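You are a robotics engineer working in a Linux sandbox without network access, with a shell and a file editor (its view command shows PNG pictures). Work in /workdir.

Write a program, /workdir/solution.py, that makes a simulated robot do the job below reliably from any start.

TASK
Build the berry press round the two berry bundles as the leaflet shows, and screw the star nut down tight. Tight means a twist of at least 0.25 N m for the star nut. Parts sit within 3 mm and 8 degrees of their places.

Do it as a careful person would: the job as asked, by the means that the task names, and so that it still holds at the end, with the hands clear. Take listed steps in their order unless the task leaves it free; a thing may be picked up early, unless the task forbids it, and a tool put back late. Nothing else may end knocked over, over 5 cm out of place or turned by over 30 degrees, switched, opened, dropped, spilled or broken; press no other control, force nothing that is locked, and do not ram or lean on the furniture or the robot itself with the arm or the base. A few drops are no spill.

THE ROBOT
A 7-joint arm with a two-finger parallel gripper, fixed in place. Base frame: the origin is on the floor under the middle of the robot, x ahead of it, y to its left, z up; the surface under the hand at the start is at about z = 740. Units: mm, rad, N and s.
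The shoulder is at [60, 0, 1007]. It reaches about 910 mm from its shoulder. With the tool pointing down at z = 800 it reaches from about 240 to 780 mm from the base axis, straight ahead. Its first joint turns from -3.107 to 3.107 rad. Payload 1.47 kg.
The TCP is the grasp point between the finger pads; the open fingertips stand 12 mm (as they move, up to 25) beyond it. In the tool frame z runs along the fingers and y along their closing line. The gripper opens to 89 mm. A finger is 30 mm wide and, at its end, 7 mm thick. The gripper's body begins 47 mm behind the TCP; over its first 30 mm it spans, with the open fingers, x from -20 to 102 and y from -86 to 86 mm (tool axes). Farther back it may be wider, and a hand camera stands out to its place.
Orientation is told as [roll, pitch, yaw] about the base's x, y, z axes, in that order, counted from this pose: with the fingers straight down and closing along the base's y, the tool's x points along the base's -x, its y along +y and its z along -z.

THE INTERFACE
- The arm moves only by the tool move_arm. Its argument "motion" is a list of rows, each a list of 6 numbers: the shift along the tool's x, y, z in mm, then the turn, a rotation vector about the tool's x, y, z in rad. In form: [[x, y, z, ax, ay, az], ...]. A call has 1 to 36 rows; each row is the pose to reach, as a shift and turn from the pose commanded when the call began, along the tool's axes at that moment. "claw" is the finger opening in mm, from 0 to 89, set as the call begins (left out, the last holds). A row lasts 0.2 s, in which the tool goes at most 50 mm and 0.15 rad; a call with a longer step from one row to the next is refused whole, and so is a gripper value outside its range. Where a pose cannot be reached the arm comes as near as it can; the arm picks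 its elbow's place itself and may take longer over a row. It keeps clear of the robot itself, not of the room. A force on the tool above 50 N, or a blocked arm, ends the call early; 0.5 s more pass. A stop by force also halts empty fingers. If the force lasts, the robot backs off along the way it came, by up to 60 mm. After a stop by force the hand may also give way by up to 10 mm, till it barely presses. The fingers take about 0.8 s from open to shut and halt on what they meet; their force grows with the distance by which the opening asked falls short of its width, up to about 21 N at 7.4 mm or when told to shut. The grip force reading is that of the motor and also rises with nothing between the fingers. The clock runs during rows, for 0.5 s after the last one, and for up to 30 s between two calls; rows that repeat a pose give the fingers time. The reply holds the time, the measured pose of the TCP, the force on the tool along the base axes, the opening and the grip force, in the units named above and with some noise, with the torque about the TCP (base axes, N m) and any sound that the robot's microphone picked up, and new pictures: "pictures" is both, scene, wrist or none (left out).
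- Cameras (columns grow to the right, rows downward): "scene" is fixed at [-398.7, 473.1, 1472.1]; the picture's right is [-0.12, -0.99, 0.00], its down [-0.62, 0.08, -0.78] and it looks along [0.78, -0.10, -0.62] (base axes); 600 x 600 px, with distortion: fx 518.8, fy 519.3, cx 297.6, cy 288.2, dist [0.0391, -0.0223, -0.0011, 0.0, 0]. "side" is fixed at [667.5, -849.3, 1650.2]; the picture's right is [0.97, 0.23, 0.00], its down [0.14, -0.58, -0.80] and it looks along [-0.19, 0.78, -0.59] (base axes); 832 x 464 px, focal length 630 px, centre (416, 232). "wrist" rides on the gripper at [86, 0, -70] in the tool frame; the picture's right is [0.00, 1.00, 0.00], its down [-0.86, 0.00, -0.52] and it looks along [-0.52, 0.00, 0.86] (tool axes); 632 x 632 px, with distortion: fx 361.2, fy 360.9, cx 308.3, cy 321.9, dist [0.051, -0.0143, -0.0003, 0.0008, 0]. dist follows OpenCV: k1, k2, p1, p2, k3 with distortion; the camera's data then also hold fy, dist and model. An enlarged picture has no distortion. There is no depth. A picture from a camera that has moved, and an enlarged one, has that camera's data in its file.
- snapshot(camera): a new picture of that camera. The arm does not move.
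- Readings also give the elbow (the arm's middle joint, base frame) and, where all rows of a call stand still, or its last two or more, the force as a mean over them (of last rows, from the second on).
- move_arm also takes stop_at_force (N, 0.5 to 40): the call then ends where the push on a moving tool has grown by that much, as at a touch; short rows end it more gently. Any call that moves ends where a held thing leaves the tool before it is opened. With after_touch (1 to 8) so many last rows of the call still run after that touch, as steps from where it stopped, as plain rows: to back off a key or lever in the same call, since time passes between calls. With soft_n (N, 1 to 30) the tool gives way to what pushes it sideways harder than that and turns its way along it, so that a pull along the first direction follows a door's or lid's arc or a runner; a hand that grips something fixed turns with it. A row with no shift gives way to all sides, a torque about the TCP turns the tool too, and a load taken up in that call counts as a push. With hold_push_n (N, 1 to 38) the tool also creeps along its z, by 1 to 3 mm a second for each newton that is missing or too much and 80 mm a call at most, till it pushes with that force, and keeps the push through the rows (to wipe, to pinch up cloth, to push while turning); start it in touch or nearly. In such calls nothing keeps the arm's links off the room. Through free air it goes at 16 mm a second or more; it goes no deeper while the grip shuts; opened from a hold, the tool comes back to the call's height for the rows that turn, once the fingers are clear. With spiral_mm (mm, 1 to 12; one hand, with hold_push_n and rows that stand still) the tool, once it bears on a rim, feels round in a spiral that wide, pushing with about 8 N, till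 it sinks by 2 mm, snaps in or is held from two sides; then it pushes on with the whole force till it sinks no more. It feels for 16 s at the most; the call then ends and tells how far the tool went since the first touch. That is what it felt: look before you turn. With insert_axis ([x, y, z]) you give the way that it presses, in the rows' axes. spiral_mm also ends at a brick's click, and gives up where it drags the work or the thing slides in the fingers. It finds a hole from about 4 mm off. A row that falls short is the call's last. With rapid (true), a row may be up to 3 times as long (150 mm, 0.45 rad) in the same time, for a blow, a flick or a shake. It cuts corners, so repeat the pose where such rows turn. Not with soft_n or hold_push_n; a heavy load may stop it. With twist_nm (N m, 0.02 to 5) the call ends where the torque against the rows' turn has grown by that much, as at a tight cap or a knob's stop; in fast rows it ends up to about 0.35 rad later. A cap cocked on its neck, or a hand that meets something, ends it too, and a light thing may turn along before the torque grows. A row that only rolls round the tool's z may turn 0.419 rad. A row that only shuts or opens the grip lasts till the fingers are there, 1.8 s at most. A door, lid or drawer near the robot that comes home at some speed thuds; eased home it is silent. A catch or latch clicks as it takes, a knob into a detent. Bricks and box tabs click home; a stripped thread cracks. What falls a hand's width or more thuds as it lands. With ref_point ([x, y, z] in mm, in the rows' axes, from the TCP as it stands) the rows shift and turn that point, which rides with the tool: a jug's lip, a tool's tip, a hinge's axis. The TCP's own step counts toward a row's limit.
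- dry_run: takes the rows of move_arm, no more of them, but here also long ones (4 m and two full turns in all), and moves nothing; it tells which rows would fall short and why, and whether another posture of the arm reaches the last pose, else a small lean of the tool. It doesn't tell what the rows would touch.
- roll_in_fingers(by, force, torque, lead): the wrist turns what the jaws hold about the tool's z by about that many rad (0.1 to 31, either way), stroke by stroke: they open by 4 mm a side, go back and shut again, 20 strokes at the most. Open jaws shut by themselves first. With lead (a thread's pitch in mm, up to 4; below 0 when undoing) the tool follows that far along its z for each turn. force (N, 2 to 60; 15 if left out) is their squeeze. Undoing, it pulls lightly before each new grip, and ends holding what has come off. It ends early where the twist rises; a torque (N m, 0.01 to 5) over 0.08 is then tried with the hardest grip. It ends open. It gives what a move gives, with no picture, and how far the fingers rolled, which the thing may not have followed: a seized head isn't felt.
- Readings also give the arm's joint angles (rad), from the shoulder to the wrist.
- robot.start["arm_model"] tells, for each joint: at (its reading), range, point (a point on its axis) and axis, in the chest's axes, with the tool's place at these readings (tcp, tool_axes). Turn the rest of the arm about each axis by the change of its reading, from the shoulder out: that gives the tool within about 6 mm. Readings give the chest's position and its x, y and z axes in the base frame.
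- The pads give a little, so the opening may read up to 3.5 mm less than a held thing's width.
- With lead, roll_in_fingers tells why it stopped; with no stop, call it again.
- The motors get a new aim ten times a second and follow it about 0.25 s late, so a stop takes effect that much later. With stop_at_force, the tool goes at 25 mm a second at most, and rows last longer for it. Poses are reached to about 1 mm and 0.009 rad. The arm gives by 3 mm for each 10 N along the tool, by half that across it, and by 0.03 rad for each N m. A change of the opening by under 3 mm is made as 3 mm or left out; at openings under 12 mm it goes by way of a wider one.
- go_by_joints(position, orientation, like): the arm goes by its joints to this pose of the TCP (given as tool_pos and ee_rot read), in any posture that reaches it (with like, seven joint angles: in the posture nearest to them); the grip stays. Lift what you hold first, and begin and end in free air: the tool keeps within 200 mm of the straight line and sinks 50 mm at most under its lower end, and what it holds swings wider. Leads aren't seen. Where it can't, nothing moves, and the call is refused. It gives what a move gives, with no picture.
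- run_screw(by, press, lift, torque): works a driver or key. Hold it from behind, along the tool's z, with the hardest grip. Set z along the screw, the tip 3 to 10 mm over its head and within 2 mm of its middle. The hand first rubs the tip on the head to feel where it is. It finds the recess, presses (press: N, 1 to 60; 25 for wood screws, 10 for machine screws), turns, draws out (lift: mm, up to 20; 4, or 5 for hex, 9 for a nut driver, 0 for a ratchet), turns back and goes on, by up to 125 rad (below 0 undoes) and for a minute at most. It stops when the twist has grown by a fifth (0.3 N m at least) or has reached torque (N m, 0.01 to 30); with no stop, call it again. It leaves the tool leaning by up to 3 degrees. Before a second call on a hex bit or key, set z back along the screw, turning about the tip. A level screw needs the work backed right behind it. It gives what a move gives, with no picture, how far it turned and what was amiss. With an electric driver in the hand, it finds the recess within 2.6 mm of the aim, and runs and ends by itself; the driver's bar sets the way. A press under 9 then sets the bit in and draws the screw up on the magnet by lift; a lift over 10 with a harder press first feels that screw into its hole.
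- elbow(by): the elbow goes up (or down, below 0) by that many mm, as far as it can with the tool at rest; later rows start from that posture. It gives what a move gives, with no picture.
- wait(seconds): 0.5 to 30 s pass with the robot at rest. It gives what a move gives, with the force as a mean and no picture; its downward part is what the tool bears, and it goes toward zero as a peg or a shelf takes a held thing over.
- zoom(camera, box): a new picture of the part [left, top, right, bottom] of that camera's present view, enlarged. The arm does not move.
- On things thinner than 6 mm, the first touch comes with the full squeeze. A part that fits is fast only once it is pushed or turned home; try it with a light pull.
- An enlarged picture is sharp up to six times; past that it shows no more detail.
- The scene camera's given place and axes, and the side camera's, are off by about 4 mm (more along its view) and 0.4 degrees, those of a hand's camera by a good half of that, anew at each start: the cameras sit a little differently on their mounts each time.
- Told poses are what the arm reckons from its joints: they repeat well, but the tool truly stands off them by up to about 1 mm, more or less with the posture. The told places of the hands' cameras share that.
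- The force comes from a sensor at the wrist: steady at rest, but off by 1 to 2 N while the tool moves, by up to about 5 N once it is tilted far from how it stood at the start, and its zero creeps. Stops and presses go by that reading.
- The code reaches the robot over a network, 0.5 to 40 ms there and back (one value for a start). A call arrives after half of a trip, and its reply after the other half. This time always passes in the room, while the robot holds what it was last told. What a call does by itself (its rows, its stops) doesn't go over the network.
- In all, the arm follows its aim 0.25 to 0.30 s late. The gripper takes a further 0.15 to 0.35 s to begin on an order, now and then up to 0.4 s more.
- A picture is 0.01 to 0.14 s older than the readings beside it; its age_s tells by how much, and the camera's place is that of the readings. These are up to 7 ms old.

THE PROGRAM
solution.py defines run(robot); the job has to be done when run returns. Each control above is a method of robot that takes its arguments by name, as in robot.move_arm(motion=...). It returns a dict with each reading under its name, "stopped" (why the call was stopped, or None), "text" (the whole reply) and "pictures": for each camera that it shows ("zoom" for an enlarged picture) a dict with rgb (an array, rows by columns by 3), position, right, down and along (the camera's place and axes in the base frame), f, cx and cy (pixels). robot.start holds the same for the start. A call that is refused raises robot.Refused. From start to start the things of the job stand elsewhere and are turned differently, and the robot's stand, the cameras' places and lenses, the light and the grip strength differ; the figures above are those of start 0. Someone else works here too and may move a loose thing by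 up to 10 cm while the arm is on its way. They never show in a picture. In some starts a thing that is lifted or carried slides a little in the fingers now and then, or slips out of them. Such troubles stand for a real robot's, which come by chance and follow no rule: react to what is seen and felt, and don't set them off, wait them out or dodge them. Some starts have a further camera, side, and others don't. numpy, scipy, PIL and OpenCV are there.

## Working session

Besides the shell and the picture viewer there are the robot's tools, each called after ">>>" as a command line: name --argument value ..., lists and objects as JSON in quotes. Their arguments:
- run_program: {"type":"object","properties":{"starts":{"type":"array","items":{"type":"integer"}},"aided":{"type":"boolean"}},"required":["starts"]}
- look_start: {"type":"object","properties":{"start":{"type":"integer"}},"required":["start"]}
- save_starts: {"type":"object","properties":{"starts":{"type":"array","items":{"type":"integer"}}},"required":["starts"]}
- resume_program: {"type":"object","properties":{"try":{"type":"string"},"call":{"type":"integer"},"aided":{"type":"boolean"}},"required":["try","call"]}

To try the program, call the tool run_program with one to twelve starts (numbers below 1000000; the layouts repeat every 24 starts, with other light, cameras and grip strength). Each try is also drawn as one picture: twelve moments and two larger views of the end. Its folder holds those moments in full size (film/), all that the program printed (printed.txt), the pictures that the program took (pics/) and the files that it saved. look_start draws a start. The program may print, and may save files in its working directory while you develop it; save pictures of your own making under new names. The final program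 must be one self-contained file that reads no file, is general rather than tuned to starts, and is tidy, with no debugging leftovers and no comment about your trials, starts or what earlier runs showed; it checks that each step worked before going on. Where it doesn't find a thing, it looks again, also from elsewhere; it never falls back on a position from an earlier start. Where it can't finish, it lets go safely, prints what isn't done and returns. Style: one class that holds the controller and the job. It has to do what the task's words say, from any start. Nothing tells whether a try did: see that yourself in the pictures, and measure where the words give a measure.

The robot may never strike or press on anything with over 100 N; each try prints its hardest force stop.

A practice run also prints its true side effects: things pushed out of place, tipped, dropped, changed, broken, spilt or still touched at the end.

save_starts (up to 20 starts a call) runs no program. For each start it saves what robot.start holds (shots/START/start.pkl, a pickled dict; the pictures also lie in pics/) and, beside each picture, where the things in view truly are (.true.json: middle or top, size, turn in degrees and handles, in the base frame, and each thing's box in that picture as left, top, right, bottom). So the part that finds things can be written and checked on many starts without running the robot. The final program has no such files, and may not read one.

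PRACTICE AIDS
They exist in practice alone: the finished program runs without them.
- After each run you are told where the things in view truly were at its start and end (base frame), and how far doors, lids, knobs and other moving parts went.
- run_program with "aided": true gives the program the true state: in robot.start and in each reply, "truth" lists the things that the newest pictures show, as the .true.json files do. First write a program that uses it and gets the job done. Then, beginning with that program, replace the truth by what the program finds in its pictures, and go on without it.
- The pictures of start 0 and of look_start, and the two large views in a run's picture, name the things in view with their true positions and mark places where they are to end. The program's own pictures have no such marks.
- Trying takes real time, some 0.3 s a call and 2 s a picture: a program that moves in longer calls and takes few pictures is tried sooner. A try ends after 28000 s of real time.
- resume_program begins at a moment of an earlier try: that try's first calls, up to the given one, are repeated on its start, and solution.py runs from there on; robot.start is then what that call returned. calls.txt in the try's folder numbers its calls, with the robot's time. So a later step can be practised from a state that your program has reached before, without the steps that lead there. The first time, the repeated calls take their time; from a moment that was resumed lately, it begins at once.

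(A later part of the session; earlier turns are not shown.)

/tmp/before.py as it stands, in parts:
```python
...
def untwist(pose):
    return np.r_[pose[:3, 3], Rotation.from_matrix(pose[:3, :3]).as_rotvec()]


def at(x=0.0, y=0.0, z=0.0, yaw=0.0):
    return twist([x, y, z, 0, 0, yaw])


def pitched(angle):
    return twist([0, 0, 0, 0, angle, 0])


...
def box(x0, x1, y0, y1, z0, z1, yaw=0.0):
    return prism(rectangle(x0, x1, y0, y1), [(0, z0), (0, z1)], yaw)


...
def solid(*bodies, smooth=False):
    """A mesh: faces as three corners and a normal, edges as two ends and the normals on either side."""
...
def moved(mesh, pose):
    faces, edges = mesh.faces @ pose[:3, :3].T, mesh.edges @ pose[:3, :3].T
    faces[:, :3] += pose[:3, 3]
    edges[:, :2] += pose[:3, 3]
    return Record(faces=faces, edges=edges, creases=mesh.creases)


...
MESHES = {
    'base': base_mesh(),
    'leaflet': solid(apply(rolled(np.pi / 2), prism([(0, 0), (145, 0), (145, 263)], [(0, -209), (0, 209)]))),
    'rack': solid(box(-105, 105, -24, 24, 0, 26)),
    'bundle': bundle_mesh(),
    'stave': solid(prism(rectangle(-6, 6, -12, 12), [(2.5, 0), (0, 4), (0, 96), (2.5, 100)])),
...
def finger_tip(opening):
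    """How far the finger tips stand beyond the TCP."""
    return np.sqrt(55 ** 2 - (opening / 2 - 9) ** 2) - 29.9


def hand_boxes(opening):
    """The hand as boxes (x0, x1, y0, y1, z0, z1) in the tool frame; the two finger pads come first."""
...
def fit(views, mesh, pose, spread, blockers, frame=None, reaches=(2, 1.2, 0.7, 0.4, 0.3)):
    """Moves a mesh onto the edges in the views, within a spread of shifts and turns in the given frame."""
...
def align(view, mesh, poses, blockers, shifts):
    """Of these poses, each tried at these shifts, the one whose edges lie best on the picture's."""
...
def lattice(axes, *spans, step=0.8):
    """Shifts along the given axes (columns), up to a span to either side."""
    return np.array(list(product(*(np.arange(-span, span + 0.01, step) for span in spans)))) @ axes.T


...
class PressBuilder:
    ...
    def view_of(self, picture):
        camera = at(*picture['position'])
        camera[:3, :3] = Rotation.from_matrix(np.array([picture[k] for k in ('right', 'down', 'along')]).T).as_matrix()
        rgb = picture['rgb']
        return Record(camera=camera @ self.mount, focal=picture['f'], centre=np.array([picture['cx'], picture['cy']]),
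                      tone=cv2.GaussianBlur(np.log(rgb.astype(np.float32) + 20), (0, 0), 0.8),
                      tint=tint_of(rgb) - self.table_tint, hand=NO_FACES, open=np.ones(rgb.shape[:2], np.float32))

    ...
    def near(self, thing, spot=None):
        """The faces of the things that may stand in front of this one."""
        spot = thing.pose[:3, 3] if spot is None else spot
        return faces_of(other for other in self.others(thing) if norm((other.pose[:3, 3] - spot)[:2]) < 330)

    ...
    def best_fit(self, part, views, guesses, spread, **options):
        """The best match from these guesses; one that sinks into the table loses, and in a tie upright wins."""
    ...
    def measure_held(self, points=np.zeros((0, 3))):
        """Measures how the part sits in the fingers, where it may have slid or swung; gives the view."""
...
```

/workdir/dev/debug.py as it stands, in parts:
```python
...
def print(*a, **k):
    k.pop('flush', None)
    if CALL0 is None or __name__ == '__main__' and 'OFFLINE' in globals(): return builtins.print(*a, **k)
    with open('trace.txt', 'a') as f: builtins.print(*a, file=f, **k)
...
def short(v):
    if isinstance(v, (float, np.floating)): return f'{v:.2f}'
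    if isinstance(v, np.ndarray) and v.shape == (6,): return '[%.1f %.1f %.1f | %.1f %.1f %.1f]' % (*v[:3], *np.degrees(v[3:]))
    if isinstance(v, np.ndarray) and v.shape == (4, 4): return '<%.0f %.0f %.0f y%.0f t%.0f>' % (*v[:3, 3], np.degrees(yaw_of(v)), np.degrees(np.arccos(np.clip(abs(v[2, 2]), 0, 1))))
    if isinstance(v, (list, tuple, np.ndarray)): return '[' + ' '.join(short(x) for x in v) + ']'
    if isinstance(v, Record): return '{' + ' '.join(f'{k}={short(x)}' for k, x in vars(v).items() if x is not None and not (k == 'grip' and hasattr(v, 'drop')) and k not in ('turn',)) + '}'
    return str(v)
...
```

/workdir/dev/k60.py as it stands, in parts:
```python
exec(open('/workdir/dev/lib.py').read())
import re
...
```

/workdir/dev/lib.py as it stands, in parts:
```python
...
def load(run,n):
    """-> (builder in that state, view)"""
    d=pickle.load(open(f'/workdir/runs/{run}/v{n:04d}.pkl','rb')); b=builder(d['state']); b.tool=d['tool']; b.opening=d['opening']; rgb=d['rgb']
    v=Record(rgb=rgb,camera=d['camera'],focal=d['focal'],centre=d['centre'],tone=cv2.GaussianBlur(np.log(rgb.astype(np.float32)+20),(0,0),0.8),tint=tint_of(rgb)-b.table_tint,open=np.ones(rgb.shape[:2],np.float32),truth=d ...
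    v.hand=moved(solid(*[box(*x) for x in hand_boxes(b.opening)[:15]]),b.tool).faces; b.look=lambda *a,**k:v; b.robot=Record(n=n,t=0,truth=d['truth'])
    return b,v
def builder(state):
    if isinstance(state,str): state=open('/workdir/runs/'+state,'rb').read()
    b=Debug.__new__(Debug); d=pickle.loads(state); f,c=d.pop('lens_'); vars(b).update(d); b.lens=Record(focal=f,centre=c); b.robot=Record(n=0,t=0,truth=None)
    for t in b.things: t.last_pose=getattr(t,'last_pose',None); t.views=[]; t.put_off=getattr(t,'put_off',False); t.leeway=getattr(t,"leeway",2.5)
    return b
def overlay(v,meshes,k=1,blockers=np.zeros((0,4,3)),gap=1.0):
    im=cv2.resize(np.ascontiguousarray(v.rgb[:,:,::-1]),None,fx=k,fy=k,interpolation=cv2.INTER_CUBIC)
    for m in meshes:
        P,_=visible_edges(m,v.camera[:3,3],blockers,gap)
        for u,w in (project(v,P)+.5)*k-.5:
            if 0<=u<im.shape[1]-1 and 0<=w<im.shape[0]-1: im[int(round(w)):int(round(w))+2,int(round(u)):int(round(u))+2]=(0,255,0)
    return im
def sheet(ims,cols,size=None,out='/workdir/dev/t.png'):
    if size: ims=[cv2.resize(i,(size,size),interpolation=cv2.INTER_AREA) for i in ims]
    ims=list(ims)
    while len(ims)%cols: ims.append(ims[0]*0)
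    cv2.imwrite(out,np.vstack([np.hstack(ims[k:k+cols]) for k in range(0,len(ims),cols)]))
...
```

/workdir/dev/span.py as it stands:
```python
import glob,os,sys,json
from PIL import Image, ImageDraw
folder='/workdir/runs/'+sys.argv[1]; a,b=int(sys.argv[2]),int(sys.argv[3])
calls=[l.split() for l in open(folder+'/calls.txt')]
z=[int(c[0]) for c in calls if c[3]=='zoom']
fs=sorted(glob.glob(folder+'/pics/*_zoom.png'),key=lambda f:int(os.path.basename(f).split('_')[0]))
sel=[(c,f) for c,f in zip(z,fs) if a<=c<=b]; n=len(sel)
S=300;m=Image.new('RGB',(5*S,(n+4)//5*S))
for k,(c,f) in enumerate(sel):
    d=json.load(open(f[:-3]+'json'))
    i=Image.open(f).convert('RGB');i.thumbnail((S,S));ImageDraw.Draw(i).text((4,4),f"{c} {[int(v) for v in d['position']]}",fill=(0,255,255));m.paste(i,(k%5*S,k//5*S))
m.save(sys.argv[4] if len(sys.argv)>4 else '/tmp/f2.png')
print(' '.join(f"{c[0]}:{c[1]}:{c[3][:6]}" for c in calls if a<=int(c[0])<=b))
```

```bash
cd /workdir && cp dev/final_045.py solution.py; for s in 304 305; do echo "##### $s"; grep -v -E "surveyed|confirm" runs/046_start$s/trace.txt | cut -c1-200 | head -60; done
```

```text
##### 304
== #21 bundle cpu 11
#24 t40 inspect bundle quality=0.96 share=0.78 <226 690 740 y3 t0> | err [-0.67 0.21 0.07] yaw -0 tilt 0/0
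#24 t40 plan bundle plan=[<-15 0 50 y180 t45> 56 base 0.50 3.84]
#33 t53 gripped bundle width=56 opening=56.00 force=27.60
  #36 REFUSED go_by_joints it found no way there; nothing moved
#44 t91 held bundle quality=0.94 slid=[-0.2 -1.0 0.2 | 0.1 0.5 0.0] | err [-0.28 0.20 0.33] yaw 0 tilt 0/0
#44 t91 base base quality=0.90 off=[0.1 -0.4 0.2 | 0.0 -0.0 -0.1]
  #46 STOP move_arm stopped in row 5: the held thing left the tool; the commanded pose is now the measured one [0.0, -0.2, -0.2]
  #46 SOUND thud
#60 t112 found bundle quality=0.90 share=0.83 <500 321 834 y136 t0> | err [0.10 -0.08 0.36] yaw -0 tilt 0/180
#63 t119 inspect bundle quality=0.96 share=0.84 <500 321 834 y136 t0> | err [-0.25 -0.18 0.37] yaw -0 tilt 0/180
== #63 bundle cpu 20
#66 t122 inspect bundle quality=0.98 share=0.73 <405 653 740 y-33 t0> | err [-0.45 0.46 -0.08] yaw -0 tilt 0/0
#66 t122 plan bundle plan=[<0 0 71 y90 t10> 28.60 None 0.00 1.63]
#75 t137 gripped bundle width=28.60 opening=30.10 force=28.20
#79 t141 held bundle quality=0.95 slid=[0.7 0.3 -0.0 | 0.1 0.0 0.1] | err [-0.35 -0.13 0.05] yaw 0 tilt 0/0
#80 t145 lowered bundle left=[0.31 -0.19 0.55] force=[0.10 0.00 0.20]
#85 t150 inspect bundle quality=0.94 share=0.98 <339 623 741 y-30 t0> | err [-0.01 0.69 0.60] yaw 0 tilt 0/0
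#85 t150 plan bundle plan=[<-1 0 68 y-0 t10> 56 base 0.50 0.94]
#94 t162 gripped bundle width=56 opening=56.00 force=27.90
  #96 STOP go_by_joints the held thing left the tool; the commanded pose is now the measured one [0.0, -0.3, 2.0]
  #96 SOUND thud
#110 t188 found bundle quality=0.90 share=0.74 <329 645 755 y169 t90> | err [0.09 -0.43 -0.06] yaw 33 tilt 90/90
#113 t194 inspect bundle quality=0.96 share=0.84 <267 682 755 y-9 t90> | err [0.10 -0.32 -0.13] yaw -145 tilt 90/90
#113 t194 plan bundle plan=[<15 -0 50 y-0 t45> 56 base 0.50 4.79]
#121 t208 gripped bundle width=56 opening=56.00 force=27.90
  #124 REFUSED go_by_joints it found no way there; nothing moved
#132 t239 held bundle quality=0.92 slid=[-0.2 -0.1 0.6 | -0.1 0.7 0.0] | err [-0.70 0.84 -0.23] yaw -1 tilt 180/1
#132 t239 base base quality=0.82 off=[0.1 -0.4 -0.2 | 0.0 0.0 -0.1]
#136 t247 held bundle quality=0.92 slid=[-0.4 -0.0 -0.4 | -0.0 0.3 0.0] | err [-1.13 0.83 -0.21] yaw -1 tilt 180/0
#136 t247 base base quality=0.83 off=[0.1 -0.0 -0.1 | -0.0 -0.0 -0.2]
#138 t252 lowered bundle left=[-0.06 0.06 -0.22] force=[-0.10 0.00 -0.90]
#142 t255 seated bundle quality=0.96 off=[0.4 0.2 -0.0 | -0.0 -0.1 0.1] | err [-0.84 0.52 0.10] yaw -1 tilt 180/0
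== #142 stave cpu 34
#146 t261 inspect stave quality=0.97 share=0.99 <205 360 748 y155 t0> | err [-0.40 -0.09 0.17] yaw 0 tilt 0/0
#146 t261 plan stave plan=[<0 0 103 y180 t0> 24 base 0.50 0.36]
#155 t280 gripped stave width=24 opening=24.00 force=28.10
#155 t280 trued rack error=[1.40 1.77 0.26]
#160 t286 held stave quality=0.96 slid=[-0.5 0.6 -0.0 | 0.3 -0.1 0.0] | err [0.44 0.17 -0.09] yaw -0 tilt 0/0
#160 t286 base base quality=0.82 off=[0.1 -0.0 -0.1 | 0.0 0.0 0.2]
#164 t292 held stave quality=0.93 slid=[-0.2 0.1 -0.1 | -0.1 0.0 -0.0] | err [-0.26 0.34 0.44] yaw 0 tilt 0/0
#164 t292 base base quality=0.95 off=[0.1 -0.0 0.1 | -0.0 0.0 -0.2]
#165 t296 lowered stave left=[0.35 0.06 -0.69] force=[-0.40 -0.10 0.10]
#169 t300 seated stave quality=0.96 off=[-0.1 -0.1 0.3 | 0.0 -0.2 -0.1] | err [-0.46 0.29 0.46] yaw 0 tilt 0/0
== #169 stave cpu 45
#172 t302 inspect stave quality=0.97 share=1.00 <245 341 748 y155 t0> | err [0.60 0.20 0.15] yaw 0 tilt 0/0
#172 t302 plan stave plan=[<-0 -3 107 y-90 t22> 12 base 4 4.57]
#181 t323 gripped stave width=12 opening=12.00 force=27.90
#181 t323 trued rack error=[-0.44 -1.26 0.38]
#185 t328 held stave quality=0.97 slid=[0.0 -0.6 -0.0 | 0.2 0.2 -0.0] | err [-0.01 0.79 0.03] yaw -0 tilt 0/0
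#185 t328 base base quality=0.85 off=[0.4 -0.2 0.1 | 0.0 -0.0 -0.2]
#188 t333 held stave quality=0.95 slid=[-0.1 0.2 -0.1 | 0.1 -0.0 0.0] | err [0.50 0.00 -0.05] yaw -0 tilt 0/0
#188 t333 base base quality=0.88 off=[0.3 -0.2 -0.0 | 0.0 0.0 -0.0]
#189 t336 lowered stave left=[-0.02 -0.18 0.17] force=[-0.50 -0.10 0.10]
#193 t340 seated stave quality=0.89 off=[-0.2 0.1 0.5 | 0.1 -0.0 0.1] | err [-0.13 0.23 0.60] yaw 0 tilt 0/0
== #193 stave cpu 55
#196 t345 inspect stave quality=0.96 share=1.00 <165 378 748 y155 t0> | err [-0.43 0.47 0.07] yaw -0 tilt 0/0
#196 t345 plan stave plan=[<-0 -1 108 y-90 t30> 12 base 0.50 3.45]
#204 t364 gripped stave width=12 opening=12.00 force=28.10
#204 t364 trued rack error=[0.92 2.70 0.23]
##### 305
== #21 bundle cpu 11
#24 t41 inspect bundle quality=0.94 share=0.98 <588 522 740 y91 t0> | err [-0.26 0.48 0.17] yaw -0 tilt 0/0
#24 t41 plan bundle plan=[<1 0 68 y180 t10> 56 None 0.00 1.67]
#33 t54 gripped bundle width=56 opening=55.90 force=26.90
#39 t61 held bundle quality=0.95 slid=[-0.4 -0.6 1.1 | -0.2 0.5 0.2] | err [-0.81 0.99 -0.46] yaw -0 tilt 0/1
#41 t65 lowered bundle left=[0.06 0.61 -0.16] force=[-0.10 0.10 -0.40]
#46 t70 inspect bundle quality=0.96 share=0.69 <125 677 740 y150 t0> | err [-0.77 0.21 -0.18] yaw 0 tilt 0/0
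#46 t70 plan bundle plan=[<-1 0 68 y-0 t10> 56 base 0.50 1.09]
#54 t82 gripped bundle width=56 opening=55.90 force=27.40
#58 t88 held bundle quality=0.93 slid=[-0.6 -0.4 0.1 | -0.2 0.2 -0.3] | err [0.76 0.01 -0.40] yaw 1 tilt 0/0
#58 t88 base base quality=0.80 off=[-0.3 0.0 -0.2 | 0.0 -0.1 -0.4]
#62 t97 held bundle quality=0.94 slid=[0.2 0.1 -1.1 | -0.0 -0.1 -0.3] | err [0.70 0.96 -0.01] yaw 1 tilt 0/0
#62 t97 base base quality=0.83 off=[-0.2 -0.0 -0.1 | -0.1 -0.1 -0.1]
#64 t102 lowered bundle left=[-0.23 -0.09 -0.24] force=[0.10 0.10 -0.40]
#68 t105 seated bundle quality=0.96 off=[-0.3 0.1 -0.0 | -0.1 0.1 0.1] | err [0.95 1.08 0.28] yaw 1 tilt 0/0
== #68 bundle cpu 17
#71 t109 inspect bundle quality=0.96 share=0.96 <383 671 740 y-39 t0> | err [0.32 0.79 0.10] yaw -0 tilt 0/0
#71 t109 plan bundle plan=[<0 0 71 y90 t10> 28.60 None 0.00 1.64]
#80 t123 gripped bundle width=28.60 opening=30.00 force=27.80
#84 t127 held bundle quality=0.95 slid=[1.4 1.3 -0.1 | 0.3 0.0 0.5] | err [-0.80 1.10 0.41] yaw -0 tilt 1/0
#86 t132 lowered bundle left=[-0.36 0.39 0.61] force=[-0.50 -0.90 2.10]
#91 t137 inspect bundle quality=0.94 share=0.97 <127 676 741 y-0 t0> | err [-0.78 1.10 0.71] yaw -0 tilt 0/0
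#91 t137 plan bundle plan=[<-1 0 68 y-0 t10> 56 base 0.50 0.92]
#100 t150 gripped bundle width=56 opening=55.90 force=26.90
#106 t158 held bundle quality=0.94 slid=[-0.5 -0.1 1.0 | -0.0 0.4 -0.3] | err [-0.31 1.75 0.07] yaw 1 tilt 0/1
#106 t158 base base quality=0.80 off=[0.2 0.2 0.1 | -0.0 -0.1 0.2]
#110 t166 held bundle quality=0.90 slid=[-0.6 -0.0 -0.4 | -0.1 0.0 0.3] | err [-0.21 2.03 0.30] yaw -0 tilt 0/0
#110 t166 base base quality=0.85 off=[-0.1 0.5 0.1 | 0.0 -0.1 -0.1]
#112 t170 lowered bundle left=[-0.43 0.16 0.05] force=[0.20 0.00 -0.60]
#116 t174 seated bundle quality=0.95 off=[-0.7 -0.1 0.1 | 0.2 0.1 0.7] | err [0.68 1.46 0.45] yaw 1 tilt 0/0
== #116 stave cpu 24
#119 t178 inspect stave quality=0.95 share=0.96 <335 441 748 y127 t0> | err [-0.66 1.18 0.10] yaw -1 tilt 0/0
#119 t178 plan stave plan=[<-1 0 103 y180 t10> 24 base 0.50 0.81]
#128 t198 gripped stave width=24 opening=24.00 force=27.70
#128 t198 trued rack error=[-0.61 -0.80 0.34]
#132 t203 held stave quality=0.93 slid=[-0.6 0.4 -0.2 | 0.2 0.2 0.0] | err [0.49 1.81 0.38] yaw 0 tilt 0/0
#132 t203 base base quality=0.81 off=[-0.0 0.0 0.1 | -0.0 -0.1 -0.3]
#136 t209 held stave quality=0.84 slid=[0.6 -0.2 -0.2 | 0.1 0.1 0.1] | err [0.13 1.15 0.24] yaw -0 tilt 0/0
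#136 t209 base base quality=0.90 off=[0.2 -0.1 0.1 | -0.0 -0.1 -0.2]
#137 t213 lowered stave left=[0.26 -0.66 -0.32] force=[0.40 0.20 0.00]
#141 t216 seated stave quality=0.95 off=[0.0 -0.3 0.4 | -0.1 -0.0 0.0] | err [0.33 1.04 0.66] yaw 0 tilt 0/0
== #141 stave cpu 37
#144 t219 inspect stave quality=0.96 share=0.96 <308 476 748 y127 t0> | err [-0.40 1.09 0.11] yaw -1 tilt 0/0
#144 t219 plan stave plan=[<0 8 108 y-90 t46> 12 base 4 5.33]
#153 t237 gripped stave width=12 opening=11.90 force=28.00
#153 t237 trued rack error=[0.00 -0.41 0.42]
#157 t242 held stave quality=0.89 slid=[0.5 -0.0 -0.1 | -0.0 0.5 0.1] | err [0.00 1.07 0.49] yaw 0 tilt 1/1
#157 t242 base base quality=0.89 off=[0.1 -0.1 0.5 | -0.0 -0.1 0.3]
#161 t250 held stave quality=0.92 slid=[-0.2 0.3 -0.1 | -0.1 -0.0 -0.0] | err [0.81 1.20 0.95] yaw -0 tilt 0/0
#161 t250 base base quality=0.85 off=[-0.0 -0.1 0.3 | -0.0 -0.1 0.0]
#162 t253 lowered stave left=[-0.76 0.49 0.06] force=[0.40 0.00 -0.10]
#166 t256 seated stave quality=0.93 off=[0.1 0.6 0.7 | 0.0 -0.0 -0.6] | err [0.75 1.13 1.00] yaw 1 tilt 0/0
== #166 stave cpu 47
#169 t260 inspect stave quality=0.85 share=0.90 <283 511 748 y128 t0> | err [0.70 1.23 0.11] yaw 0 tilt 0/0
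#169 t260 plan stave plan=[<0 7 109 y-90 t38> 12 base 7 5.63]
#177 t277 gripped stave width=12 opening=11.90 force=27.60
#177 t277 trued rack error=[0.36 0.39 0.87]
#181 t283 held stave quality=0.94 slid=[0.5 -0.2 0.9 | 0.2 -0.1 -0.2] | err [0.48 0.97 0.79] yaw 0 tilt 0/0
#181 t283 base base quality=0.85 off=[0.6 -0.5 0.4 | -0.1 -0.2 0.3]
#184 t289 held stave quality=0.85 slid=[0.1 -0.2 0.0 | 0.1 0.0 0.0] | err [0.97 1.39 0.65] yaw 1 tilt 0/0
```

```bash
cd /workdir && cat > dev/replay.py <<'EOF'
exec(open('/workdir/dev/lib.py').read())
import os
def final_view(b, run, call, opening):
    folder='/workdir/runs/'+run
    z=[int(l.split()[0]) for l in open(folder+'/calls.txt') if l.split()[3]=='zoom']
    f=sorted(glob.glob(folder+'/pics/*_zoom.png'),key=lambda f:int(os.path.basename(f).split('_')[0]))[z.index(call)]
    d=json.load(open(f[:-3]+'json')); d['rgb']=cv2.imread(f)[:,:,::-1].copy()
    v=b.view_of(d); b.tool=v.camera@inv(b.mount)@inv(b.camera_in_tool); b.opening=opening; v.n=call
    v.hand=moved(solid(*[box(*x) for x in hand_boxes(opening)[:15]]),b.tool).faces; b.look=lambda *a,**k:v
    return v
EOF
cat > dev/k61.py <<'EOF'
exec(open('/workdir/dev/replay.py').read())
os.chdir('/tmp')
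b=builder('046_start305/s0141.pkl')
part=min([t for t in b.things if t.kind=='stave'],key=lambda t:norm(t.pose[:2,3]-[308,476]))
ims=[]
for c in (143,147,151):
    v=final_view(b,'045_start305',c,22)
    m=b.best_fit(part,[v] if c==143 else part.views+[v],[part.pose],[1.5,1.5,1,.02,.02,.03]); part.pose=m.pose; part.views.append(v); print(c,m.quality,m.latest,short(m.pose),short(inv(b.tool)@m.pose)); ims.append(overlay(v,[moved(MESHES['stave'],m.pose)]))
b.held=part; b.in_hand=inv(b.tool)@part.pose; first=b.in_hand.copy(); b.grip_width=12
for c in (156,160,165,170,176,181):
    v=final_view(b,'045_start305',c,12); b.measure_held(); print('   tool',short(b.tool),'part',short(part.pose),'since grip',short(untwist(b.in_hand@inv(first))))
    ims.append(overlay(v,[moved(MESHES['stave'],part.pose)]))
sheet(ims,3,500,'/tmp/t.png')
EOF
python dev/k61.py
```

```text
143 0.9420142 0.9420142 <309 476 748 y128 t0> <-38 1 216 y140 t20>
147 0.9554867 0.9681529 <309 476 749 y128 t0> <-71 0 145 y-90 t46>
151 0.9446709 0.92357695 <309 476 749 y128 t0> <-71 -0 82 y-90 t45>
#0 t0 held stave quality=0.91 slid=[0.1 -0.3 0.5 | -0.3 0.1 0.0]
   tool <571 426 981 y9 t46> part <580 428 873 y99 t1> since grip [0.1 -0.4 0.5 | -0.3 0.1 0.0]
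#0 t0 held stave quality=0.91 slid=[-0.2 -0.0 0.1 | 0.1 0.2 0.0]
   tool <131 681 863 y39 t46> part <138 686 754 y129 t1> since grip [-0.2 -0.4 0.6 | -0.2 0.3 0.1]
#0 t0 held stave quality=0.92 slid=[-0.1 -0.1 0.1 | 0.0 -0.2 0.2]
   tool <131 681 851 y40 t49> part <143 691 743 y129 t4> since grip [-0.2 -0.5 0.8 | -0.2 0.1 0.2]
#0 t0 held stave quality=0.92 slid=[0.0 -0.0 0.0 | 0.1 -0.1 0.2]
   tool <132 682 850 y40 t50> part <145 694 742 y130 t5> since grip [-0.2 -0.5 0.8 | -0.1 -0.0 0.4]
#0 t0 held stave quality=0.91 slid=[-0.0 0.0 0.0 | 0.1 -0.1 0.2]
   tool <92 621 850 y40 t52> part <106 635 743 y130 t6> since grip [-0.1 -0.4 0.8 | 0.0 -0.1 0.6]
#0 t0 held stave quality=0.92 slid=[0.0 -0.0 -0.0 | 0.1 0.1 0.1]
   tool <92 622 850 y41 t58> part <116 644 745 y130 t13> since grip [-0.1 -0.4 0.8 | 0.2 -0.0 0.7]
```

View /tmp/t.png

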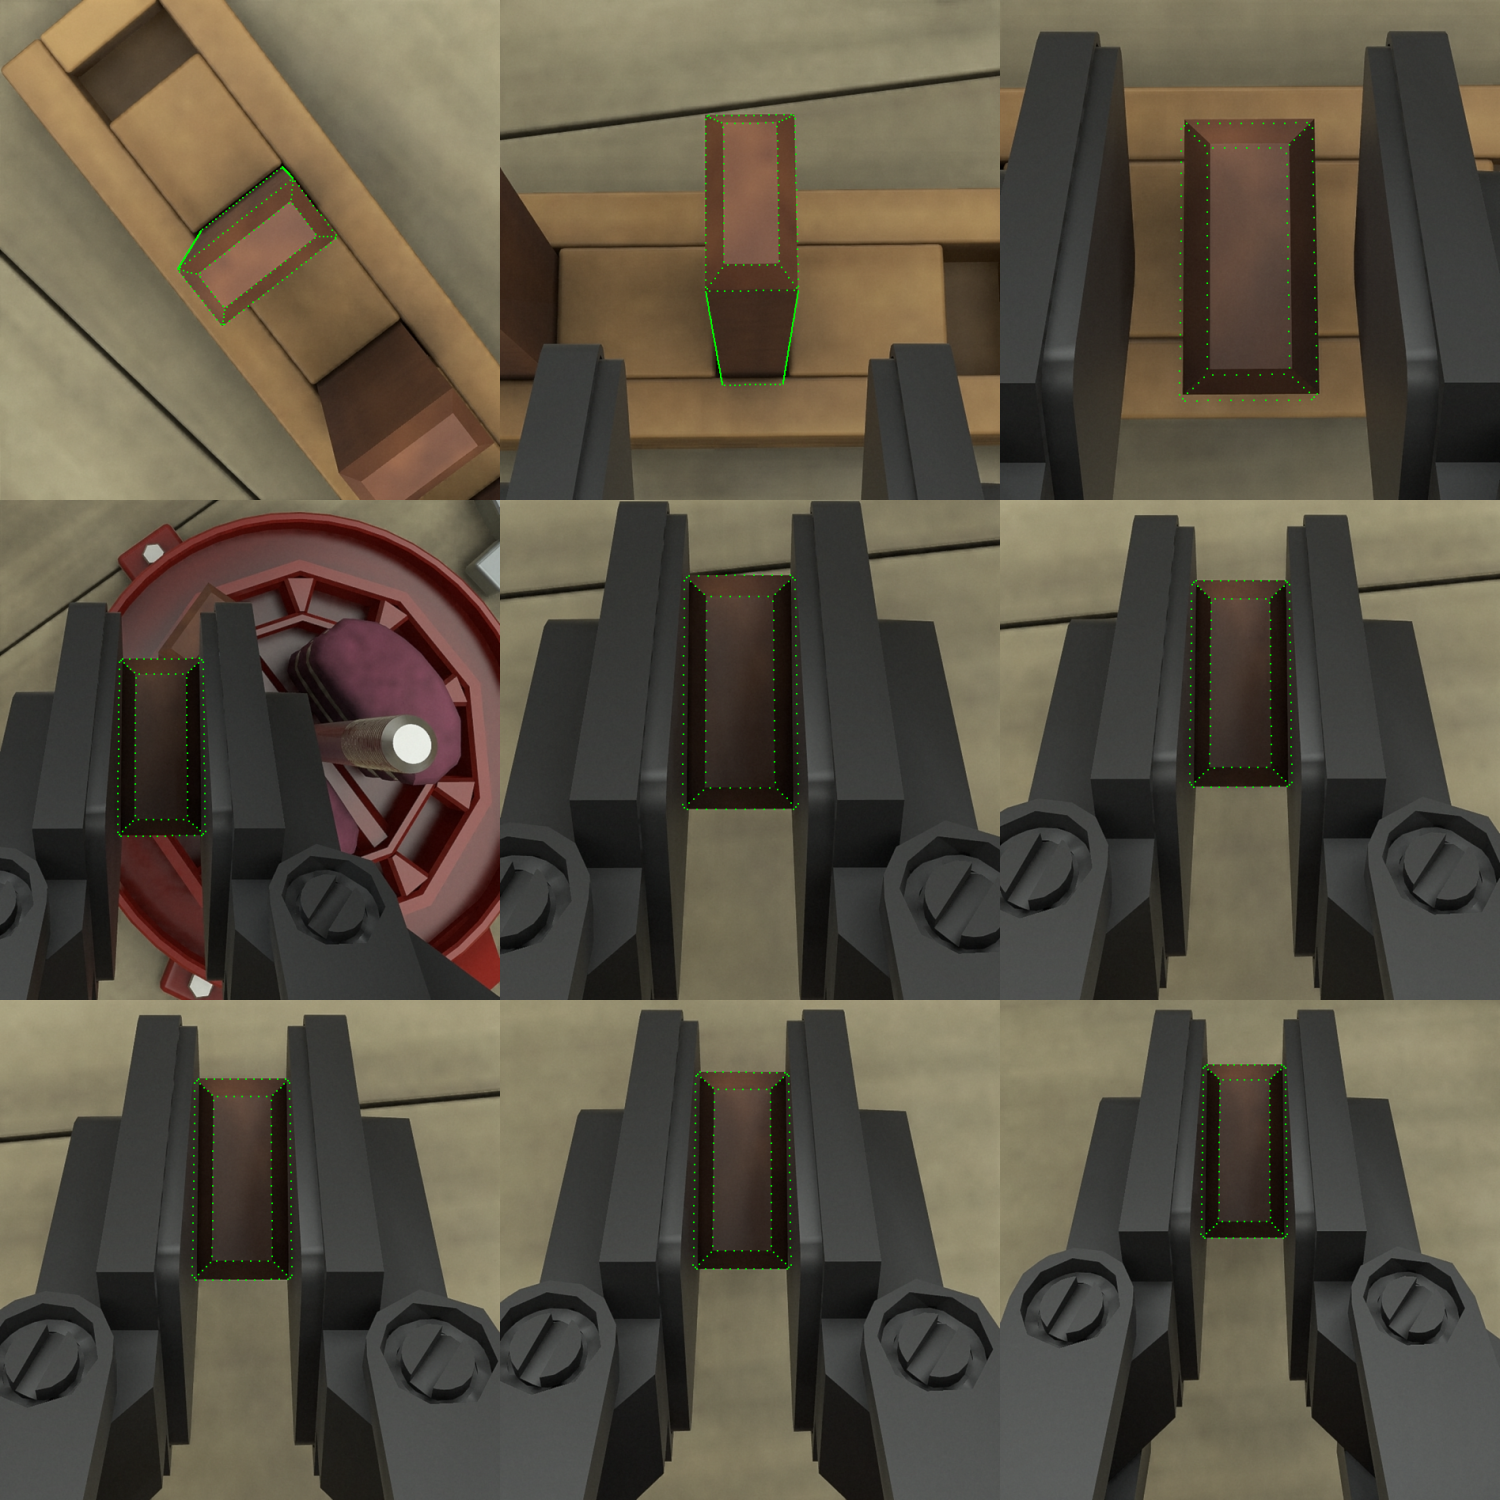

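```bash
cd /workdir && cat > dev/k62.py <<'EOF'
exec(open('/workdir/dev/replay.py').read())
os.chdir('/tmp')
def alternatives(b,v,part,pose,ims,spans=(9,0,12),angles=(0,-.15,.15,-.35,.35,-.7,.7)):
    mesh=MESHES[part.kind]; pads,blockers=b.tool@at(z=finger_tip(b.opening)-10),b.near(part); spread=[2,1,2,.02,.06,.02]
    m=fit([v],mesh,pose,spread,blockers,pads); print('first',round(m.quality,2),short(untwist(inv(pads)@m.pose@inv(pose)@pads)))
    ims.append(overlay(v,[moved(mesh,m.pose)],blockers=np.concatenate([v.hand,blockers]))); out=[]
    for angle in angles:
        swung=[pads@pitched(angle+more)@inv(pads)@pose for more in np.r_[0,np.linspace(-.2,.2,16)]]
        g=align(v,mesh,swung,blockers,lattice(pads[:3,:3],*spans,step=1.5)); s=fit([v],mesh,g,spread,blockers,pads)
        print('  ',angle,round(s.quality,2),short(untwist(inv(pads)@s.pose@inv(pose)@pads))); out.append(s)
    ims.append(overlay(v,[moved(mesh,max(out[:3],key=lambda s:s.quality).pose)],blockers=np.concatenate([v.hand,blockers])))
ims=[]
b=builder('046_start305/s0141.pkl')
part=min([t for t in b.things if t.kind=='stave'],key=lambda t:norm(t.pose[:2,3]-[308,476]))
for c in (143,147,151):
    v=final_view(b,'045_start305',c,22)
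    m=b.best_fit(part,part.views+[v],[part.pose],[1.5,1.5,1,.02,.02,.03]); part.pose=m.pose; part.views.append(v)
ih=inv(b.tool)@part.pose
v=final_view(b,'045_start305',156,12); part.pose=b.tool@ih; alternatives(b,v,part,part.pose,ims)
b=builder('046_start304/s0021.pkl')
part=min([t for t in b.things if t.kind=='bundle'],key=lambda t:norm(t.pose[:2,3]-[227,690]))
for c in (24,28,32):
    v=final_view(b,'045_start304',c,66)
    m=b.best_fit(part,part.views+[v],[part.pose],[2,2,1,.02,.02,.06]); part.pose=m.pose; part.views.append(v); print(c,m.quality,short(m.pose))
ih=inv(b.tool)@part.pose
for c in (43,48):
    v=final_view(b,'045_start304',c,56); part.pose=b.tool@ih; print(c); alternatives(b,v,part,part.pose,ims); alternatives(b,v,part,part.pose,ims,(24,0,24),(0,-.35,.35))
sheet(ims[:9],3,500,'/tmp/t.png')
EOF
python dev/k62.py
```

```text
first 0.91 [0.1 -0.3 0.5 | -0.3 0.1 0.0]
   0 0.64 [-0.3 -0.5 0.6 | 0.7 12.8 0.5]
   -0.15 0.66 [-8.6 -0.6 -0.9 | 0.0 -1.5 0.2]
   0.15 0.72 [9.7 -0.0 12.2 | 0.2 13.9 0.5]
   -0.35 0.81 [-4.7 -0.3 4.6 | -0.3 -20.3 -1.1]
   0.35 0.71 [9.6 -0.0 12.2 | 0.1 14.0 0.4]
   -0.7 0.82 [-3.3 -0.4 7.8 | 0.0 -28.8 -0.1]
   0.7 0.55 [-7.4 0.2 -9.2 | 0.2 31.9 0.0]
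24 0.9456522 <225 691 740 y3 t1>
28 0.9362792 <226 690 740 y3 t1>
32 0.9164136 <226 690 740 y3 t0>
43
first 0.39 [0.7 0.4 1.8 | -0.1 -2.2 0.0]
   0 0.63 [2.6 -0.7 4.5 | 0.3 10.4 0.2]
   -0.15 0.63 [1.1 0.2 5.0 | -0.0 4.8 0.2]
   0.15 0.64 [2.0 -0.8 5.7 | 0.1 13.1 0.2]
   -0.35 0.49 [6.8 -0.2 -4.0 | -0.2 -3.9 0.1]
   0.35 0.63 [2.0 -0.8 5.6 | 0.1 12.9 0.2]
   -0.7 0.46 [8.7 0.8 -9.4 | 0.3 -24.4 0.1]
   0.7 0.5 [1.2 -0.5 7.4 | 0.2 21.5 0.1]
first 0.39 [0.7 0.4 1.8 | -0.1 -2.2 0.0]
   0 0.93 [20.9 -0.7 17.2 | 0.4 -1.5 0.2]
   -0.35 0.74 [18.1 0.5 19.9 | 0.4 -5.2 0.1]
   0.35 0.87 [20.6 -0.7 17.7 | 0.3 0.2 0.2]
48
first 0.36 [0.5 0.2 2.1 | -0.4 -1.4 0.1]
   0 0.63 [2.5 -0.7 4.8 | 0.1 10.7 0.1]
   -0.15 0.61 [1.3 0.2 4.9 | 0.1 4.1 0.2]
   0.15 0.62 [2.4 -0.7 4.8 | 0.1 10.6 0.1]
   -0.35 0.54 [4.7 -0.6 -0.5 | 0.2 -1.5 0.0]
   0.35 0.64 [2.0 -0.7 5.7 | 0.2 12.3 0.1]
   -0.7 0.45 [11.0 -0.5 -2.3 | -0.2 -52.3 0.2]
   0.7 0.53 [0.2 -0.2 8.2 | -0.3 25.4 0.1]
first 0.36 [0.5 0.2 2.1 | -0.4 -1.4 0.1]
   0 0.94 [21.0 -0.7 17.0 | 0.5 -2.1 0.2]
   -0.35 0.75 [18.0 0.5 20.2 | 0.4 -5.7 0.1]
   0.35 0.91 [20.8 -0.7 17.4 | 0.5 -0.8 0.2]
```

View /tmp/t.png

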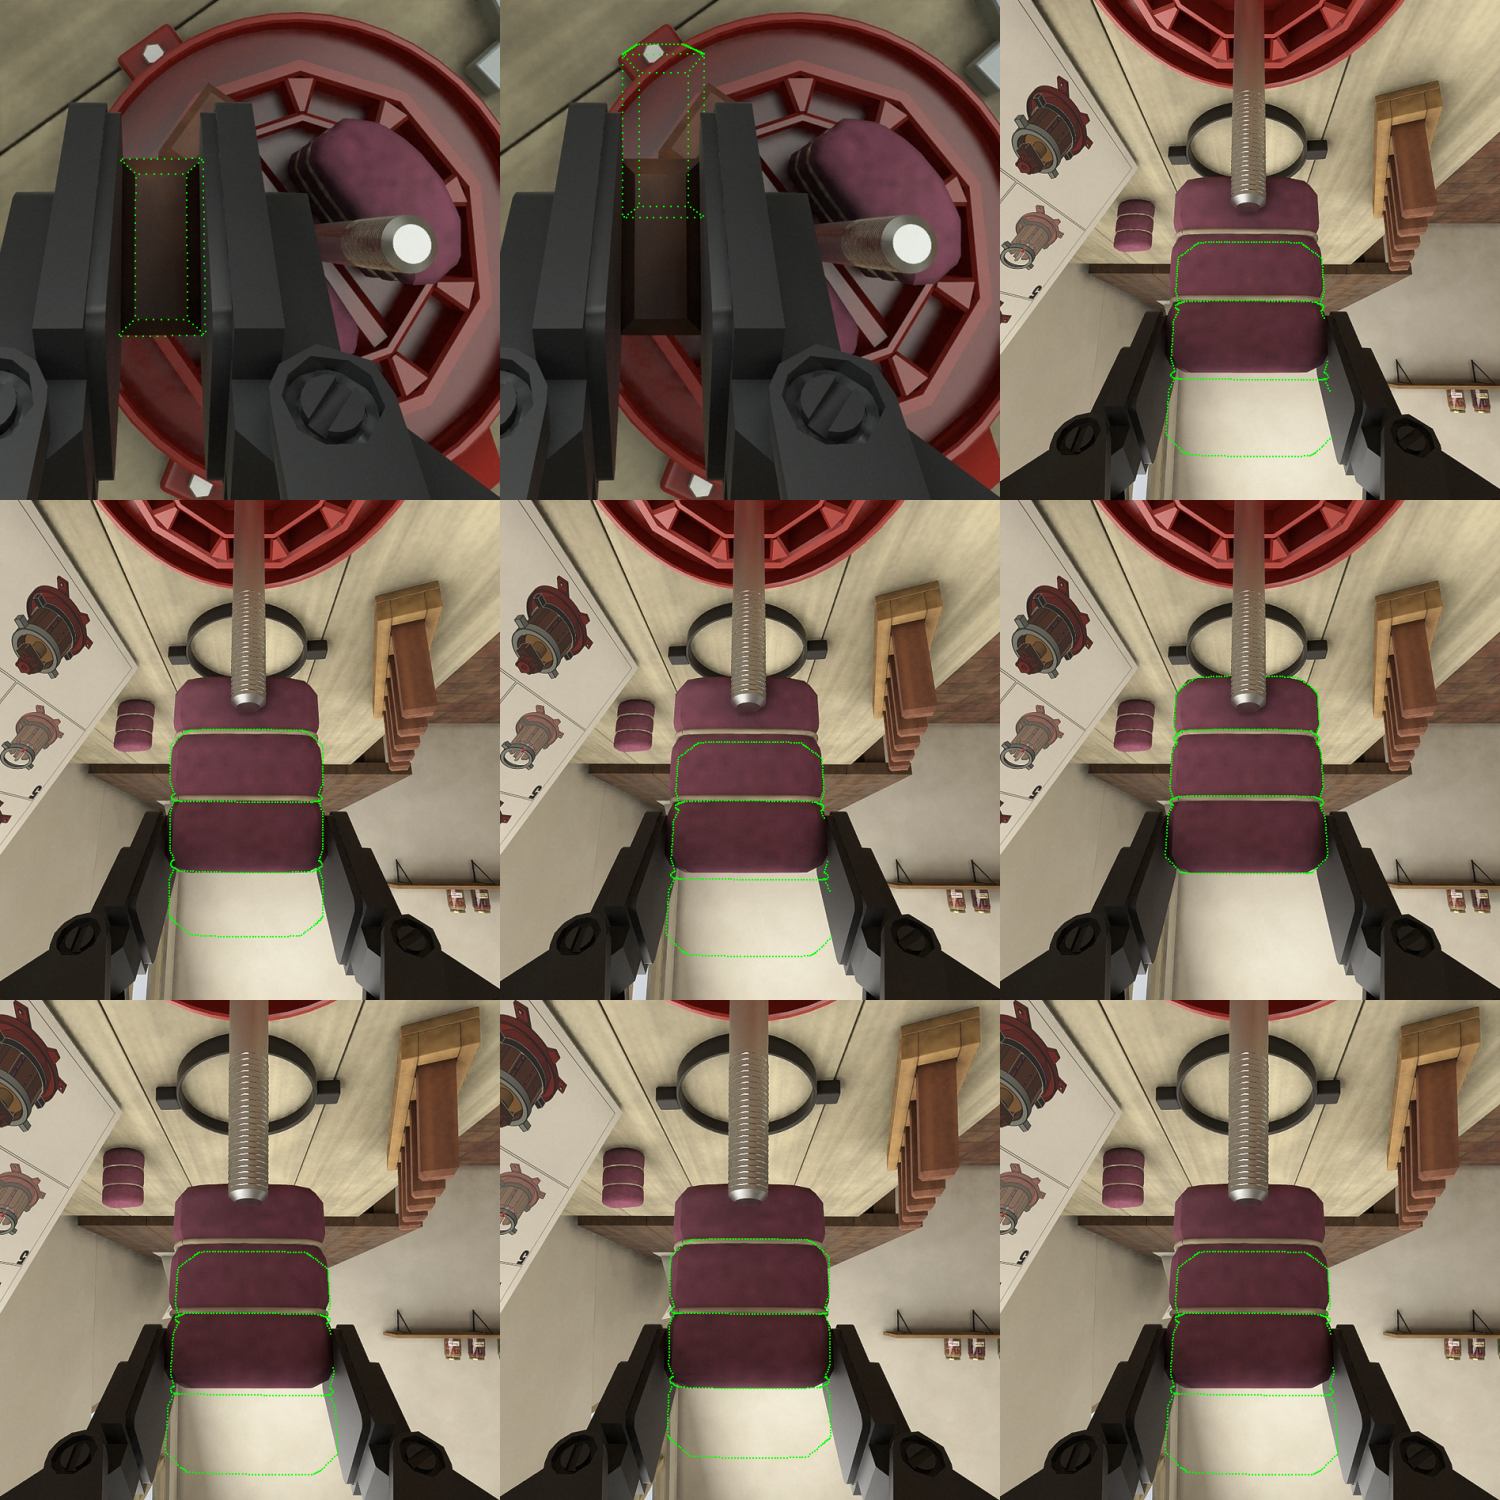

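```bash
cd /workdir && python dev/span.py 045_start300 360 445 /tmp/f300.png; python dev/span.py 045_start308 395 480 /tmp/f308.png
```

```text
360:611.9:zoom 361:613.9:go_by_ 362:615.0:wait 363:615.0:zoom 364:619.8:go_by_ 365:620.8:wait 366:620.8:zoom 367:622.0:move_a 368:624.1:move_a 369:625.8:move_a 370:627.0:go_by_ 371:628.0:wait 372:628.0:zoom 373:631.1:go_by_ 374:632.2:wait 375:632.2:zoom 376:638.0:go_by_ 377:639.0:wait 378:639.0:zoom 379:660.1:go_by_ 380:661.1:wait 381:661.1:zoom 382:667.8:go_by_ 383:668.8:wait 384:668.8:zoom 385:669.9:move_a 386:672.5:move_a 387:673.5:wait 388:673.5:zoom 389:675.0:move_a 390:677.7:move_a 391:682.2:move_a 392:687.8:move_a 393:693.1:move_a 394:698.5:move_a 395:702.7:move_a 396:708.0:move_a 397:710.2:move_a 398:711.2:wait 399:711.2:zoom 400:713.3:move_a 401:715.5:move_a 402:717.5:move_a 403:719.0:move_a 404:720.7:go_by_ 405:721.7:wait 406:721.7:zoom 407:726.3:go_by_ 408:727.3:wait 409:727.3:zoom 410:733.4:go_by_ 411:734.4:wait 412:734.4:zoom 413:760.3:go_by_ 414:761.3:wait 415:761.3:zoom 416:763.7:go_by_ 417:764.7:wait 418:764.7:zoom 419:765.8:move_a 420:768.3:move_a 421:769.4:wait 422:769.4:zoom 423:770.8:move_a 424:772.7:move_a 425:777.8:move_a 426:783.1:move_a 427:788.5:move_a 428:790.0:move_a 429:791.0:wait 430:791.1:zoom 431:792.5:move_a 432:795.5:move_a 433:796.5:wait 434:796.5:zoom 435:797.9:move_a 436:799.7:move_a 437:800.6:move_a 438:801.7:move_a 439:803.3:move_a 440:804.3:wait 441:804.3:zoom 442:806.5:go_by_ 443:807.5:wait 444:807.6:zoom 445:818.4:go_by_
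395:668.1:go_by_ 396:669.1:go_by_ 397:670.1:wait 398:670.2:zoom 399:674.9:go_by_ 400:675.9:wait 401:675.9:zoom 402:676.9:move_a 403:679.2:move_a 404:680.2:wait 405:680.3:zoom 406:681.5:move_a 407:683.6:move_a 408:688.5:move_a 409:689.9:move_a 410:691.4:move_a 411:692.5:go_by_ 412:693.5:wait 413:693.5:zoom 414:695.0:go_by_ 415:696.0:wait 416:696.0:zoom 417:699.5:go_by_ 418:700.6:wait 419:700.6:zoom 420:702.3:go_by_ 421:703.3:wait 422:703.3:zoom 423:728.6:go_by_ 424:729.6:wait 425:729.7:zoom 426:734.0:go_by_ 427:735.0:wait 428:735.0:zoom 429:737.6:go_by_ 430:738.6:wait 431:738.6:zoom 432:754.8:go_by_ 433:755.8:wait 434:755.9:zoom 435:764.3:go_by_ 436:765.3:wait 437:765.3:zoom 438:766.4:move_a 439:768.9:move_a 440:769.9:wait 441:770.0:zoom 442:771.2:move_a 443:773.4:move_a 444:779.4:move_a 445:780.6:move_a 446:786.0:move_a 447:791.4:move_a 448:796.7:move_a 449:802.0:move_a 450:805.2:move_a 451:810.5:move_a 452:815.5:move_a 453:816.5:wait 454:816.5:zoom 455:818.8:move_a 456:822.0:move_a 457:823.1:move_a 458:824.6:move_a 459:826.9:go_by_ 460:827.9:wait 461:828.0:zoom 462:830.8:go_by_ 463:831.8:wait 464:831.9:zoom 465:833.0:move_a 466:835.4:move_a 467:836.4:wait 468:836.4:zoom 469:837.9:move_a 470:840.0:move_a 471:845.0:move_a 472:850.4:move_a 473:855.7:move_a 474:857.5:move_a 475:858.5:wait 476:858.5:zoom 477:859.9:move_a 478:862.7:move_a 479:863.7:wait 480:863.7:zoom
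```

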